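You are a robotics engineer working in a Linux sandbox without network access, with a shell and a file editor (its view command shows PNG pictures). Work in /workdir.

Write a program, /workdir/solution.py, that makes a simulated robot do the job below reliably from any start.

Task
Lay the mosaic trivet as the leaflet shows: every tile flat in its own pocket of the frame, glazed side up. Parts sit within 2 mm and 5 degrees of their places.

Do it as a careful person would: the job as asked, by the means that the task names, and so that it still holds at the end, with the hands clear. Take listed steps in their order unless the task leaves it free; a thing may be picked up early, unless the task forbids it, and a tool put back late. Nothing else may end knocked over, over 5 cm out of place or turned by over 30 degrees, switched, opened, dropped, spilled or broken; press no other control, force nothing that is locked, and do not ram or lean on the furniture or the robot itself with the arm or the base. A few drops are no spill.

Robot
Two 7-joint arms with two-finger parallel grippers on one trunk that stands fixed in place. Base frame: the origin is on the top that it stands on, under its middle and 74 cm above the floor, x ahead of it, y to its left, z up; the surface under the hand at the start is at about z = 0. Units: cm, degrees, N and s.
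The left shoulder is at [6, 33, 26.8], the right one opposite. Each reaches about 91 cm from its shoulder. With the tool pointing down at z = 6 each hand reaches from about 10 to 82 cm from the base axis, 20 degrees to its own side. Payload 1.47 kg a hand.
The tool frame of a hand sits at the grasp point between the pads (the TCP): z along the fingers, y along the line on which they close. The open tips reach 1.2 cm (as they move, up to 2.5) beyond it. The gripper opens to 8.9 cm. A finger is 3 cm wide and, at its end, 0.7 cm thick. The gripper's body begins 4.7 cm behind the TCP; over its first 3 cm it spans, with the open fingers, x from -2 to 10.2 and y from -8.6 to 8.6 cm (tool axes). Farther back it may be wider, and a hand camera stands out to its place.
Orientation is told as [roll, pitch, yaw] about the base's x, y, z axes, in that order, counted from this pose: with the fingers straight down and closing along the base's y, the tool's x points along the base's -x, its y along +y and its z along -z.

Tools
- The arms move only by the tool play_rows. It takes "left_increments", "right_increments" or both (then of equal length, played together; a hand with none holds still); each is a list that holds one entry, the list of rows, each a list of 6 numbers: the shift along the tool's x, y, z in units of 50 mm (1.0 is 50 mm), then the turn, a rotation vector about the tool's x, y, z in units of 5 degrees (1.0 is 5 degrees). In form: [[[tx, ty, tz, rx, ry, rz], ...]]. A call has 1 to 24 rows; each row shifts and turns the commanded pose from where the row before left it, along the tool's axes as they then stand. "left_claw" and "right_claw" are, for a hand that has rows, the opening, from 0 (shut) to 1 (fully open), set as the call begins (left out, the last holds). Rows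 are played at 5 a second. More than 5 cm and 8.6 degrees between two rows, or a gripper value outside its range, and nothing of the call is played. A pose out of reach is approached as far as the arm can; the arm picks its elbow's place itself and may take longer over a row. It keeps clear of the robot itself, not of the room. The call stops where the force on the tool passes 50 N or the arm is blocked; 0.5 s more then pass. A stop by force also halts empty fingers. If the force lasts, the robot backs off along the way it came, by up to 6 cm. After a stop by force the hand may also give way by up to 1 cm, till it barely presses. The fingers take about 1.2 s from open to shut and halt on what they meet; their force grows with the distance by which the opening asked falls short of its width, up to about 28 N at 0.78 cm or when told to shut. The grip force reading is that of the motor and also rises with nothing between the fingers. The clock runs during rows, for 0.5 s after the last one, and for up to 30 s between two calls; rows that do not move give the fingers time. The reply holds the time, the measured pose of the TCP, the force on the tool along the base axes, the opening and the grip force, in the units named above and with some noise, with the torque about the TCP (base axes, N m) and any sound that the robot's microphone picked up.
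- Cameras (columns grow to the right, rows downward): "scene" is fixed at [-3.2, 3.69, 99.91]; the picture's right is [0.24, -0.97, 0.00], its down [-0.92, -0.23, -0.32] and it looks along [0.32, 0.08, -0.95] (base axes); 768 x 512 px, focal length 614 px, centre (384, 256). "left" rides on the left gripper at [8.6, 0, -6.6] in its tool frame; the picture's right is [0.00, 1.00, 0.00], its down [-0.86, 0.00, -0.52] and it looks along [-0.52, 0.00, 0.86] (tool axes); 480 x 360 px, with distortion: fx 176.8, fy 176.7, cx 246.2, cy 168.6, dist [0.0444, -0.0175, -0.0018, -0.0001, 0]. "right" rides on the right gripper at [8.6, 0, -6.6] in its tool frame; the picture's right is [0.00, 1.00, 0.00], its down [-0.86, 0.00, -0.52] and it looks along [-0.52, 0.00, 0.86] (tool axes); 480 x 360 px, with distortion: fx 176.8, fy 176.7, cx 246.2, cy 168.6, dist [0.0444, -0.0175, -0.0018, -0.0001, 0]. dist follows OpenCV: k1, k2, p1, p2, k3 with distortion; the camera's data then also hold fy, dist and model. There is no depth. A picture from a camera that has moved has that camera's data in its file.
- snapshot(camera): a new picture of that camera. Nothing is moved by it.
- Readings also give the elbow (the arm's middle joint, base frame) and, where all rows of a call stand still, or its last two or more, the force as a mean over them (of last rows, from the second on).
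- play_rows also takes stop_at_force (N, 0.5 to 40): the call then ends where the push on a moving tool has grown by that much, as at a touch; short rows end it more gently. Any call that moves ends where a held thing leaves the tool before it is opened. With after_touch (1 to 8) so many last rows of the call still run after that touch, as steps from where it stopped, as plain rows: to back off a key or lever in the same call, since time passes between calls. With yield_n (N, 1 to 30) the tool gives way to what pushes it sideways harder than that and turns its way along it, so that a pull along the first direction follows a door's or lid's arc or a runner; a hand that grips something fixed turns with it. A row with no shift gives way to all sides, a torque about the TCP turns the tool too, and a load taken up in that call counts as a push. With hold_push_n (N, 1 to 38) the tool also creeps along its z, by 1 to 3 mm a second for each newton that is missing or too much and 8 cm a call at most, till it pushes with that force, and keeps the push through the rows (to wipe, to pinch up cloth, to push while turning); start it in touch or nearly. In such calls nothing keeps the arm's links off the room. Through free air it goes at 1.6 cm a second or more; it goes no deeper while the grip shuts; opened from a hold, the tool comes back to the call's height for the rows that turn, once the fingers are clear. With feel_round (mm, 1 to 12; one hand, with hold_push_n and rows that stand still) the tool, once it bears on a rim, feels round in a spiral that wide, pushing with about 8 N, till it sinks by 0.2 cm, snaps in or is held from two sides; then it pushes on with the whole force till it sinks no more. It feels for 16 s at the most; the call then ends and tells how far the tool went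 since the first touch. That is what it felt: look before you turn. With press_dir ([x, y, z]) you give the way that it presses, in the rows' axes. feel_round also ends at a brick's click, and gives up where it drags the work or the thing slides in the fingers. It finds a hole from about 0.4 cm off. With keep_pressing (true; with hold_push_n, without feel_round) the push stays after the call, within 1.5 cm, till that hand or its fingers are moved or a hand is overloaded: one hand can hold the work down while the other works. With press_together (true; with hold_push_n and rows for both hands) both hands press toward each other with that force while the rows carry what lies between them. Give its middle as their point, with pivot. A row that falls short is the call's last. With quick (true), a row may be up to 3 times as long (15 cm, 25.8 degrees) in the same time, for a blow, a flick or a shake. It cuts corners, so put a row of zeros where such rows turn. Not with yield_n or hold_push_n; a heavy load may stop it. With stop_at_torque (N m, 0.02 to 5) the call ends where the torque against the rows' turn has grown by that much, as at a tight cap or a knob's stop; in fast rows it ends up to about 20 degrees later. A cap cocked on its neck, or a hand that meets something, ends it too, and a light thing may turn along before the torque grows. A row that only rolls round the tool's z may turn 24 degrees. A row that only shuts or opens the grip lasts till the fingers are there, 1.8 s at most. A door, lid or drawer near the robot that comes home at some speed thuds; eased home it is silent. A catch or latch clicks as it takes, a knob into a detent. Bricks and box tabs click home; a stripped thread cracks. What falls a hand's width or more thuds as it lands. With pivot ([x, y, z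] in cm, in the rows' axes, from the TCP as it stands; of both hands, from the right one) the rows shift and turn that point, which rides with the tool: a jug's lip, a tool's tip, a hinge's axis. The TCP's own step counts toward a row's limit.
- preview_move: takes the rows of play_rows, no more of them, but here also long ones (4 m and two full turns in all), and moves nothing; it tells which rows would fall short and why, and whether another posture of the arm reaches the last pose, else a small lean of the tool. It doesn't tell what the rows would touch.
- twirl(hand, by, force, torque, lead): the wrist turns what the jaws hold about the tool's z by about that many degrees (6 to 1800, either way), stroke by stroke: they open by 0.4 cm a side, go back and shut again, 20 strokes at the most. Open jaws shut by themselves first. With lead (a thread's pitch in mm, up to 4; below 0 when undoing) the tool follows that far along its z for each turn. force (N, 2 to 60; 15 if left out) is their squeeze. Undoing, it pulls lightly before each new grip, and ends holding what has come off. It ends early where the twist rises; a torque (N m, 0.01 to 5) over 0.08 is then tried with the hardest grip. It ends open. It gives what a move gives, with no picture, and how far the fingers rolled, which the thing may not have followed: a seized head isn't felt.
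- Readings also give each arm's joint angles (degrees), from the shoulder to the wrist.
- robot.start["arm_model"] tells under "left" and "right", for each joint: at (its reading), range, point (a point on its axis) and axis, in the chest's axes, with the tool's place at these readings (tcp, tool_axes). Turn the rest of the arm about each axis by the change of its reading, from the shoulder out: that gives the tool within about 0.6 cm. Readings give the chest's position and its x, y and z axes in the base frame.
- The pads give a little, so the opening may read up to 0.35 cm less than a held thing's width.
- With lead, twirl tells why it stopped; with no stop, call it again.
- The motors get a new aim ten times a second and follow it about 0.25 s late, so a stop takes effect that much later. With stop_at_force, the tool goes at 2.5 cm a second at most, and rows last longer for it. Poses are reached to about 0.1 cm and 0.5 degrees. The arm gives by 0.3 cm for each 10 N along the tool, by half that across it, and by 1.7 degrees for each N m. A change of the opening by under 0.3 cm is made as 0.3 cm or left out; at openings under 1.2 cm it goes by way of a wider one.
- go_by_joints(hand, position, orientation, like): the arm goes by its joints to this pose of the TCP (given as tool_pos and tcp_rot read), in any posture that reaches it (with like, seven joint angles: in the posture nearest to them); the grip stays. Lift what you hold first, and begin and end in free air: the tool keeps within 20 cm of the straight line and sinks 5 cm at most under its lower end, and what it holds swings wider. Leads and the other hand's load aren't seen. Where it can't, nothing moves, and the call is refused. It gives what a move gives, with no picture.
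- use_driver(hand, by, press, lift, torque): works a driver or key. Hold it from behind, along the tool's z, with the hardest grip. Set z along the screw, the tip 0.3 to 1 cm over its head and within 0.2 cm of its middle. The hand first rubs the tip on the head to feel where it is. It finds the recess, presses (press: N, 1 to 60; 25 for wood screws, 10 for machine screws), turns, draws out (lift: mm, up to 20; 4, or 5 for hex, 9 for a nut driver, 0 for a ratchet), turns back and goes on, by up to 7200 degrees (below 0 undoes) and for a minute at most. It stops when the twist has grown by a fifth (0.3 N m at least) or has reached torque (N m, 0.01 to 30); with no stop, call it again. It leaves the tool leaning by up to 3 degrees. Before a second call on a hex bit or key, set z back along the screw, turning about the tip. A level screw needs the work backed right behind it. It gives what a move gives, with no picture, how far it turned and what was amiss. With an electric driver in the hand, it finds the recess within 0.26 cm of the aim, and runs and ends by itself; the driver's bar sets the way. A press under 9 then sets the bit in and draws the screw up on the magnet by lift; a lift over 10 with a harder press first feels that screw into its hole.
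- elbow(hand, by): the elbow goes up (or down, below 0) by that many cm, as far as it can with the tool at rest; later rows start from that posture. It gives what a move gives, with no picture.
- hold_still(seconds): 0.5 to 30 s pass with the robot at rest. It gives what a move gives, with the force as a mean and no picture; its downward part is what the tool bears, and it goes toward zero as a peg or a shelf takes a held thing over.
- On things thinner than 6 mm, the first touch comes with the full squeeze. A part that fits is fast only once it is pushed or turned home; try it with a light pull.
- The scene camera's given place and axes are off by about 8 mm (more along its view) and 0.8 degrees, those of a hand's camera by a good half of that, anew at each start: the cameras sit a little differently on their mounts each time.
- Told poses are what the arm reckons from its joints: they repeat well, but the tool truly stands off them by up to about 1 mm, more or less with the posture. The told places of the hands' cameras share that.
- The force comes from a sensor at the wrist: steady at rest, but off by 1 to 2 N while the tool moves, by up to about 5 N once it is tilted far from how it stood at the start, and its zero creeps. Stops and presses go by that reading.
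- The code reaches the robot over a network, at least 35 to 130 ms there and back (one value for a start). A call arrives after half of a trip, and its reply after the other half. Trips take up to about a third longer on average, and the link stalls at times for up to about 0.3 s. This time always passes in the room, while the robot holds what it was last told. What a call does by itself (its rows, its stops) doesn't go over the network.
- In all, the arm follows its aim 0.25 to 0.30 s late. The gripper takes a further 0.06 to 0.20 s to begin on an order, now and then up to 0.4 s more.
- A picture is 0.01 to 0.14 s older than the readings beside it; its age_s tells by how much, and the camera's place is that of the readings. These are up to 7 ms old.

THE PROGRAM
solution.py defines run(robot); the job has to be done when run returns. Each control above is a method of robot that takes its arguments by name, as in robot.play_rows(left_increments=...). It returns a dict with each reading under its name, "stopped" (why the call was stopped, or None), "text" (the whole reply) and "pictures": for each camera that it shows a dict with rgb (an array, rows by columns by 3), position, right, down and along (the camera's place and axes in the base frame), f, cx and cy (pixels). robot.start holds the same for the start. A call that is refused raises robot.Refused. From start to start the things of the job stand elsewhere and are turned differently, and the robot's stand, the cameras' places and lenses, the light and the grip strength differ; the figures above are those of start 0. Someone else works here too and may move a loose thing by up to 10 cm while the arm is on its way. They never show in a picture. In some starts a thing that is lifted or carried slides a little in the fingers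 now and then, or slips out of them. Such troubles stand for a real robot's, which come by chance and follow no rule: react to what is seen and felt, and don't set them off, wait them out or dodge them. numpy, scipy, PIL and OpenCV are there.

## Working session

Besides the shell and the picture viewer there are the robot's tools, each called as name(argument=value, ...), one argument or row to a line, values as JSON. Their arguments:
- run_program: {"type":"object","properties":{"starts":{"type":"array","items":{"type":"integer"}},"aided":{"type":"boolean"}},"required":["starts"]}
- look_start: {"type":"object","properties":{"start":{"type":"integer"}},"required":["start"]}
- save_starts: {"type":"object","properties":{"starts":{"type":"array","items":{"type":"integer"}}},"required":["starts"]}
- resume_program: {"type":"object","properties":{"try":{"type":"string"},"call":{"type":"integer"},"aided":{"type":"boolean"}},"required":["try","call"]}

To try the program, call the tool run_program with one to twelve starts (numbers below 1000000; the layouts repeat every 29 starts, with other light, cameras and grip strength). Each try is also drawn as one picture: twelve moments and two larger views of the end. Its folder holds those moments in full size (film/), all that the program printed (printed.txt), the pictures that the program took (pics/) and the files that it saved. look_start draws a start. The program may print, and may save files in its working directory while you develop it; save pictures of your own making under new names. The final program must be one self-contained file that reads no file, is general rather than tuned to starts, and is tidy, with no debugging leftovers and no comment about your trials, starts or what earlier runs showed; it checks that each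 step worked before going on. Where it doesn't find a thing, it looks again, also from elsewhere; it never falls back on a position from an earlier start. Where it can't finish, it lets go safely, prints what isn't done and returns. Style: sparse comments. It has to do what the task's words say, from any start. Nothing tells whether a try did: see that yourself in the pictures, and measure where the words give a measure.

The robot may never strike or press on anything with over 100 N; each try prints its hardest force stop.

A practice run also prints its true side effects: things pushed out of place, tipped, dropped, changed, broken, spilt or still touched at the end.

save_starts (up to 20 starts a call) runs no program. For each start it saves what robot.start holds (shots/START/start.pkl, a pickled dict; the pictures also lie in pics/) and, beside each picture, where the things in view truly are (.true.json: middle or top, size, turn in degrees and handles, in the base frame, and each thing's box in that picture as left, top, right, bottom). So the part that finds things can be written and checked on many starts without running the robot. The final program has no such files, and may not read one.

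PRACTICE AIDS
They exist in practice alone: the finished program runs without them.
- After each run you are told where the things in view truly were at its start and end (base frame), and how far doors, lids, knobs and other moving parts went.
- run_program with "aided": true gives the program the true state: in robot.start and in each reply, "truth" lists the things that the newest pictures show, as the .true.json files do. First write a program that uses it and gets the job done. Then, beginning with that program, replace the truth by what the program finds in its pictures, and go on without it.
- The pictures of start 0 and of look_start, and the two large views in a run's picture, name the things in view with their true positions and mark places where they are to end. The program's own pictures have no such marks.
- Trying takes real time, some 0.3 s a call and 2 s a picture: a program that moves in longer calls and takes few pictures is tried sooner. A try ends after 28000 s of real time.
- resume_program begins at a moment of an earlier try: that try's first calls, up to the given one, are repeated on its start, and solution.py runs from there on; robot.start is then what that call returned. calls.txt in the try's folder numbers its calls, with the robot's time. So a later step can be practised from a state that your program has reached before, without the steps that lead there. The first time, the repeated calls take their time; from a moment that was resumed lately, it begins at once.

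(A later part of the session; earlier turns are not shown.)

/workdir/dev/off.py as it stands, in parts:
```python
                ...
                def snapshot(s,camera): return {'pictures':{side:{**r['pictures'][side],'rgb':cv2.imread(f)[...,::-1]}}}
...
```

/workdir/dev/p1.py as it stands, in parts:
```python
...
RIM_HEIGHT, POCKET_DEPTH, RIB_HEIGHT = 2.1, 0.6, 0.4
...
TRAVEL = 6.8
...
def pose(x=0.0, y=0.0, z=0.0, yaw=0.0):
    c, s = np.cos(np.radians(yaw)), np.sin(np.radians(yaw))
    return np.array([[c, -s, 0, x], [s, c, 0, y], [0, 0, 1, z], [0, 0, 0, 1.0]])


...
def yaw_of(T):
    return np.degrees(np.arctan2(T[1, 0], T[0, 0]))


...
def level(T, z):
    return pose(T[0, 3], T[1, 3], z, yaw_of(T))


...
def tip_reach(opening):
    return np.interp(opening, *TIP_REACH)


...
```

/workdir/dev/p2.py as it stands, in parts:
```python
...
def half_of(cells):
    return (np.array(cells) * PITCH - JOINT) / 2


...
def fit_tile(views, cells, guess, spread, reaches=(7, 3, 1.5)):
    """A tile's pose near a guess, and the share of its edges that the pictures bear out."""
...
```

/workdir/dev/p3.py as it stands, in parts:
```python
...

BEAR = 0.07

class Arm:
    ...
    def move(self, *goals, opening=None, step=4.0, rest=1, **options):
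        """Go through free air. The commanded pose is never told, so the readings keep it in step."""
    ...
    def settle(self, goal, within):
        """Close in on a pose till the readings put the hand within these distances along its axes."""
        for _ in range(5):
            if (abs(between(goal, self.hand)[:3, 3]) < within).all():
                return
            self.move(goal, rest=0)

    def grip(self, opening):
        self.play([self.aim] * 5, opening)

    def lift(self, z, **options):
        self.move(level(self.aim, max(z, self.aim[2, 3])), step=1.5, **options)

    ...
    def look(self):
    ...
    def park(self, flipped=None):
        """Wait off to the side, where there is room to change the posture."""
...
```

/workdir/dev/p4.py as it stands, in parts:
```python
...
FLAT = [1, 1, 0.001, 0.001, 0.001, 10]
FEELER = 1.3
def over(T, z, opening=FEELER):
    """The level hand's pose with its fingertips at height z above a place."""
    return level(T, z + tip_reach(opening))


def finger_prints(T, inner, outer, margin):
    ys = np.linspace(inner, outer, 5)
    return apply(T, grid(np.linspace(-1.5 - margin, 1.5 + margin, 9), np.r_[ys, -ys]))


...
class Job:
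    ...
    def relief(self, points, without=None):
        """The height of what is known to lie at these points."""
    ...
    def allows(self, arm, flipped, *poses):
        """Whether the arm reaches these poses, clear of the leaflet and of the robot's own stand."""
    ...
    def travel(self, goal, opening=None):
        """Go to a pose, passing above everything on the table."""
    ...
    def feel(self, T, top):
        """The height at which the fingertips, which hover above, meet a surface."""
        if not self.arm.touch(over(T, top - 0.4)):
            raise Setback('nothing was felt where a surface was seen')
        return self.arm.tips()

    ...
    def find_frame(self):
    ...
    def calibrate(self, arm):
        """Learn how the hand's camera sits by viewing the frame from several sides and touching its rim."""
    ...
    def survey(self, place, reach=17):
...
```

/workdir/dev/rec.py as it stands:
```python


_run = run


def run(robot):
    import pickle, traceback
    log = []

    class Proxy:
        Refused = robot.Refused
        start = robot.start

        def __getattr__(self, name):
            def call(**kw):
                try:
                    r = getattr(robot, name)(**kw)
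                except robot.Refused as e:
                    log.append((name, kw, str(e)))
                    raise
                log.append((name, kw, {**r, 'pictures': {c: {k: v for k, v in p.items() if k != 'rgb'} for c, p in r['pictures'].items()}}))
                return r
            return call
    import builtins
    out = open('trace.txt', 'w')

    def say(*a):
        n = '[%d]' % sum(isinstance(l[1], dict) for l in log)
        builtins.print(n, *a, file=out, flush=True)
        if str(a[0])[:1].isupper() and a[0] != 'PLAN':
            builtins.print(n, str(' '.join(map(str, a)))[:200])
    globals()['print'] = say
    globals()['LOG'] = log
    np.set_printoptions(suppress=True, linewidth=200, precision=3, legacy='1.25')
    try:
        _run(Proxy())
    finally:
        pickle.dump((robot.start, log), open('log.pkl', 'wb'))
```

```bash
cd /workdir && cat > dev/x1.py <<'E'

def run(robot):
    job = Job(robot)
    job.arms[1].park(False)
    job.arms[0].park(True)
    job.find_frame()
    for _ in range(3):
        try:
            job.calibrate(job.arms[0]); break
        except Setback as e:
            print('SETBACK', e)
            if job.arms[0].calibrated: break
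            job.find_frame()
    job.leaflet = pose(*job.frame[:2, 3]) @ pose(16)
    job.survey(max(job.trays, key=lambda t: t[0][1, 3])[0])
    arm = job.arm
    tiles = sorted(job.tiles, key=lambda t: t.cells)
    for n, tile in enumerate(tiles):
        opts = []
        for tt in range(0, 360, 90):
            along, across = np.roll(half_of(tile.cells), tt // 90)
            take = over(tile.pose @ pose(yaw=tt), 0.9)
            room = 1.4 - job.relief(finger_prints(take, across + 0.1, across + 1.4, 0.2), tile).max()
            if room > 0.5 and job.allows(arm, True, take, level(take, TRAVEL) @ pose(5)): opts.append((abs(yaw_of(take)), tt, across))
        if not opts: continue
        _, tt, across = min(opts); width = 2 * across
        try:
            job.travel(level(tile.pose, TRAVEL) @ pose(yaw=tt + 8) @ pose(5), FEELER)
            T, share = fit_tile([arm.look()], tile.cells, level(tile.pose, 1.4 + arm.rim - RIM_HEIGHT), FLAT)
            H = T @ pose(yaw=tt)
            arm.move(level(H, TRAVEL - 1), over(H, T[2, 3] + 0.45), step=2.5)
            top = job.feel(H, T[2, 3])
            arm.move(over(H, top + 0.25), rest=0)
            res = []
            for depth in (0.4, 0.36, 0.33, 0.3, 0.27, 0.24, 0.21, 0.18, 0.15, 0.12):
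                arm.grip(width + 0.7)
                low = over(H, top - depth, width)
                arm.move(low); arm.settle(low, (0.15, 0.15, 0.035))
                z = top - (arm.hand[2, 3] - tip_reach(width))
                if n % 2: arm.grip(width - 0.15)
                arm.grip(0)
                ok = abs(arm.opening - width) < 0.2
                res.append('%.2f%s' % (z, '+' if ok else '-'))
                if not ok or tile is tiles[-1]: break
            print('GRIP', tile.cells, round(width, 1), 'two' if n % 2 else 'one', 'top %.2f' % top, *res)
            if tile is tiles[-1]:
                arm.park()
                robot.go_by_joints(hand='left', position=[35, 40, 55], orientation=[0, -150, 0])
                robot.snapshot(camera='scene'); robot.snapshot(camera='left')
                return
        except Setback as e:
            print('SETBACK', e)
        for _ in range(3):
            with suppress(Setback):
                arm.grip(arm.opening + 0.6); arm.lift(TRAVEL); break
E
cat dev/p1.py dev/p2.py dev/p3.py dev/p4.py dev/x1.py dev/rec.py | sed 's/^BEAR = 0.07/BEAR = 0.1/' > solution.py
```

```text
(no output)
```

run_program(
  starts=[1,3],
  aided=true,
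)

```text
start 1: the program crashed; ended at 552 s after 337 calls; force stops 0; side effects: tile is still touched; picture: runs/016_start1/film.png
truly, at the start (base frame, cm): trivet frame middle [36.0, 15.0, 1.1], turned -90.0 degrees; large black tile middle [44.4, 48.0, 0.9], turned 17.0 degrees; large white tile middle [42.7, -3.3, 0.9], turned -86.0 degrees; large grey tile middle [27.3, 33.3, 0.9], turned -88.0 degrees; large black tile middle [26.6, -16.8, 0.9], turned -29.0 degrees; oblong white tile middle [42.7, 33.3, 0.9], turned -84.0 degrees; oblong black tile middle [35.0, -19.1, 0.9], turned -68.0 degrees; oblong white tile middle [33.3, 39.0, 0.9], turned 163.0 degrees; oblong black tile middle [35.8, -10.6, 0.9], turned -70.0 degrees; oblong white tile middle [25.6, 50.2, 0.9], turned 73.0 degrees; oblong grey tile middle [27.3, -3.3, 0.9], turned -7.0 degrees; small grey tile middle [44.0, 42.4, 0.9], turned -93.0 degrees; small grey tile middle [44.7, -17.5, 0.9], turned 91.0 degrees; small white tile middle [35.0, 48.7, 0.9], turned -5.0 degrees; small grey tile middle [35.0, -3.3, 0.9], turned -97.0 degrees; small black tile middle [35.0, 33.3, 0.9], turned -86.0 degrees
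truly, at the end (base frame, cm): trivet frame middle [36.0, 15.0, 1.1], turned -90.0 degrees; large black tile middle [30.5, 62.2, 27.7], turned 50.0 degrees; large white tile middle [42.7, -3.3, 0.9], turned -86.0 degrees; large grey tile middle [27.4, 33.0, 0.9], turned -88.0 degrees; large black tile middle [26.6, -16.8, 0.9], turned -29.0 degrees; oblong white tile middle [42.8, 32.5, 0.9], turned -84.0 degrees; oblong black tile middle [35.0, -19.1, 0.9], turned -68.0 degrees; oblong white tile middle [33.3, 38.6, 0.9], turned 163.0 degrees; oblong black tile middle [35.8, -10.6, 0.9], turned -70.0 degrees; oblong white tile middle [25.8, 50.1, 0.9], turned 72.0 degrees; oblong grey tile middle [27.3, -3.3, 0.9], turned -7.0 degrees; small grey tile middle [44.1, 42.7, 0.9], turned -92.0 degrees; small grey tile middle [44.7, -17.5, 0.9], turned 91.0 degrees; small white tile middle [35.0, 48.1, 0.9], turned -6.0 degrees; small grey tile middle [35.0, -3.3, 0.9], turned -97.0 degrees; small black tile middle [35.0, 33.9, 0.9], turned -84.0 degrees
[62] GRIP (1, 1) 2.4 one top 1.41 0.38+ 0.36+ 0.35+ 0.31+ 0.30+ 0.22+ 0.22+ 0.19-
[96] GRIP (1, 1) 2.4 two top 1.42 0.39+ 0.28+ 0.32+ 0.33+ 0.24-
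[132] GRIP (1, 1) 2.4 one top 1.42 0.41+ 0.33+ 0.32+ 0.28+ 0.28+ 0.27-
[179] GRIP (1, 1) 2.4 two top 1.40 0.40+ 0.39+ 0.31+ 0.31+ 0.25+ 0.23+ 0.24+ 0.15+ 0.17-
[226] GRIP (2, 1) 2.4 one top 1.42 0.45+ 0.34+ 0.29+ 0.29+ 0.25+ 0.24+ 0.18-
[264] GRIP (2, 1) 2.4 two top 1.41 0.40+ 0.33+ 0.34+ 0.32+ 0.27+ 0.20-
[286] GRIP (2, 1) 5.0 one top 1.43 0.37+ 0.36+ 0.34+ 0.32+ 0.29-
[325] GRIP (2, 2) 5.0 two top 1.42 0.38+ 0.36+ 0.36+ 0.28+ 0.27+ 0.27+ 0.18-
[335] GRIP (2, 2) 5.0 one top 1.41 0.39+
Traceback (most recent call last):
  File "solution.py", line 992, in run
    _run(Proxy())
    ~~~~^^^^^^^^^
  File "solution.py", line 949, in run
    robot.go_by_joints(hand='left', position=[35, 40, 55], orientation=[0, -150, 0])
    ~~~~~~~~~~~~~~~~~~^^^^^^^^^^^^^^^^^^^^^^^^^^^^^^^^^^^^^^^^^^^^^^^^^^^^^^^^^^^^^^
  File "solution.py", line 973, in call
    r = getattr(robot, name)(**kw)
Refused: it found no way there; nothing moved

start 3: the program crashed; ended at 484 s after 302 calls; force stops 0; side effects: tile is still touched; picture: runs/016_start3/film.png
truly, at the start (base frame, cm): trivet frame middle [36.0, 20.0, 1.1], turned -90.0 degrees; large black tile middle [42.7, 53.7, 0.9], turned -4.0 degrees; large white tile middle [43.1, 0.6, 0.9], turned -92.0 degrees; large grey tile middle [27.3, 38.3, 0.9], turned -88.0 degrees; large black tile middle [28.5, -10.8, 0.9], turned -11.0 degrees; oblong white tile middle [42.7, 38.3, 0.9], turned -84.0 degrees; oblong black tile middle [44.5, -15.4, 0.9], turned 94.0 degrees; oblong white tile middle [32.4, 45.8, 0.9], turned 110.0 degrees; oblong black tile middle [40.4, -5.9, 0.9], turned -10.0 degrees; oblong white tile middle [27.3, 53.7, 0.9], turned -94.0 degrees; oblong grey tile middle [27.8, 2.4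, 0.9], turned -13.0 degrees; small grey tile middle [40.5, 46.4, 0.9], turned -170.0 degrees; small grey tile middle [36.4, -12.1, 0.9], turned 9.0 degrees; small white tile middle [33.6, 56.6, 0.9], turned 98.0 degrees; small grey tile middle [35.5, 1.5, 0.9], turned -103.0 degrees; small black tile middle [35.0, 38.3, 0.9], turned -86.0 degrees
truly, at the end (base frame, cm): trivet frame middle [36.0, 20.0, 1.1], turned -90.0 degrees; large black tile middle [30.4, 62.1, 27.6], turned 50.0 degrees; large grey tile middle [27.4, 38.7, 0.9], turned -88.0 degrees; oblong white tile middle [42.8, 38.9, 0.9], turned -83.0 degrees; oblong white tile middle [33.1, 44.1, 0.9], turned 110.0 degrees; oblong white tile middle [27.5, 55.2, 0.9], turned -94.0 degrees; oblong grey tile middle [27.8, 2.4, 0.9], turned -13.0 degrees; small grey tile middle [40.5, 46.1, 0.9], turned -170.0 degrees; small white tile middle [33.6, 56.6, 0.9], turned 98.0 degrees; small black tile middle [35.0, 38.5, 0.9], turned -86.0 degrees; small black tile middle [26.5, 47.2, 0.9], turned -170.0 degrees; green tile tray middle [35.0, 46.0, 0.6], turned -90.0 degrees
[58] GRIP (1, 1) 2.4 two top 1.41 0.43+ 0.33+ 0.35+ 0.27+ 0.30+ 0.22-
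[95] GRIP (1, 1) 2.4 one top 1.40 0.42+ 0.37+ 0.35+ 0.29+ 0.29+ 0.26+ 0.18-
[135] GRIP (1, 1) 2.4 two top 1.42 0.38+ 0.37+ 0.31+ 0.30+ 0.27+ 0.27+ 0.18-
[170] GRIP (2, 1) 5.0 one top 1.44 0.37+ 0.37+ 0.38+ 0.27+ 0.28+ 0.27+ 0.24-
[209] GRIP (2, 1) 5.0 two top 1.41 0.39+ 0.38+ 0.36+ 0.27+ 0.28+ 0.27+ 0.18-
[237] GRIP (2, 1) 5.0 one top 1.42 0.42+ 0.36+ 0.35+ 0.33+ 0.25+ 0.24-
[290] GRIP (2, 2) 5.0 two top 1.41 0.41+ 0.37+ 0.36+ 0.33+ 0.28+ 0.26+ 0.22+ 0.21-
[300] GRIP (2, 2) 5.0 one top 1.41 0.41+
Traceback (most recent call last):
  File "solution.py", line 992, in run
    _run(Proxy())
    ~~~~^^^^^^^^^
  File "solution.py", line 949, in run
    robot.go_by_joints(hand='left', position=[35, 40, 55], orientation=[0, -150, 0])
    ~~~~~~~~~~~~~~~~~~^^^^^^^^^^^^^^^^^^^^^^^^^^^^^^^^^^^^^^^^^^^^^^^^^^^^^^^^^^^^^^
  File "solution.py", line 973, in call
    r = getattr(robot, name)(**kw)
Refused: it found no way there; nothing moved
```

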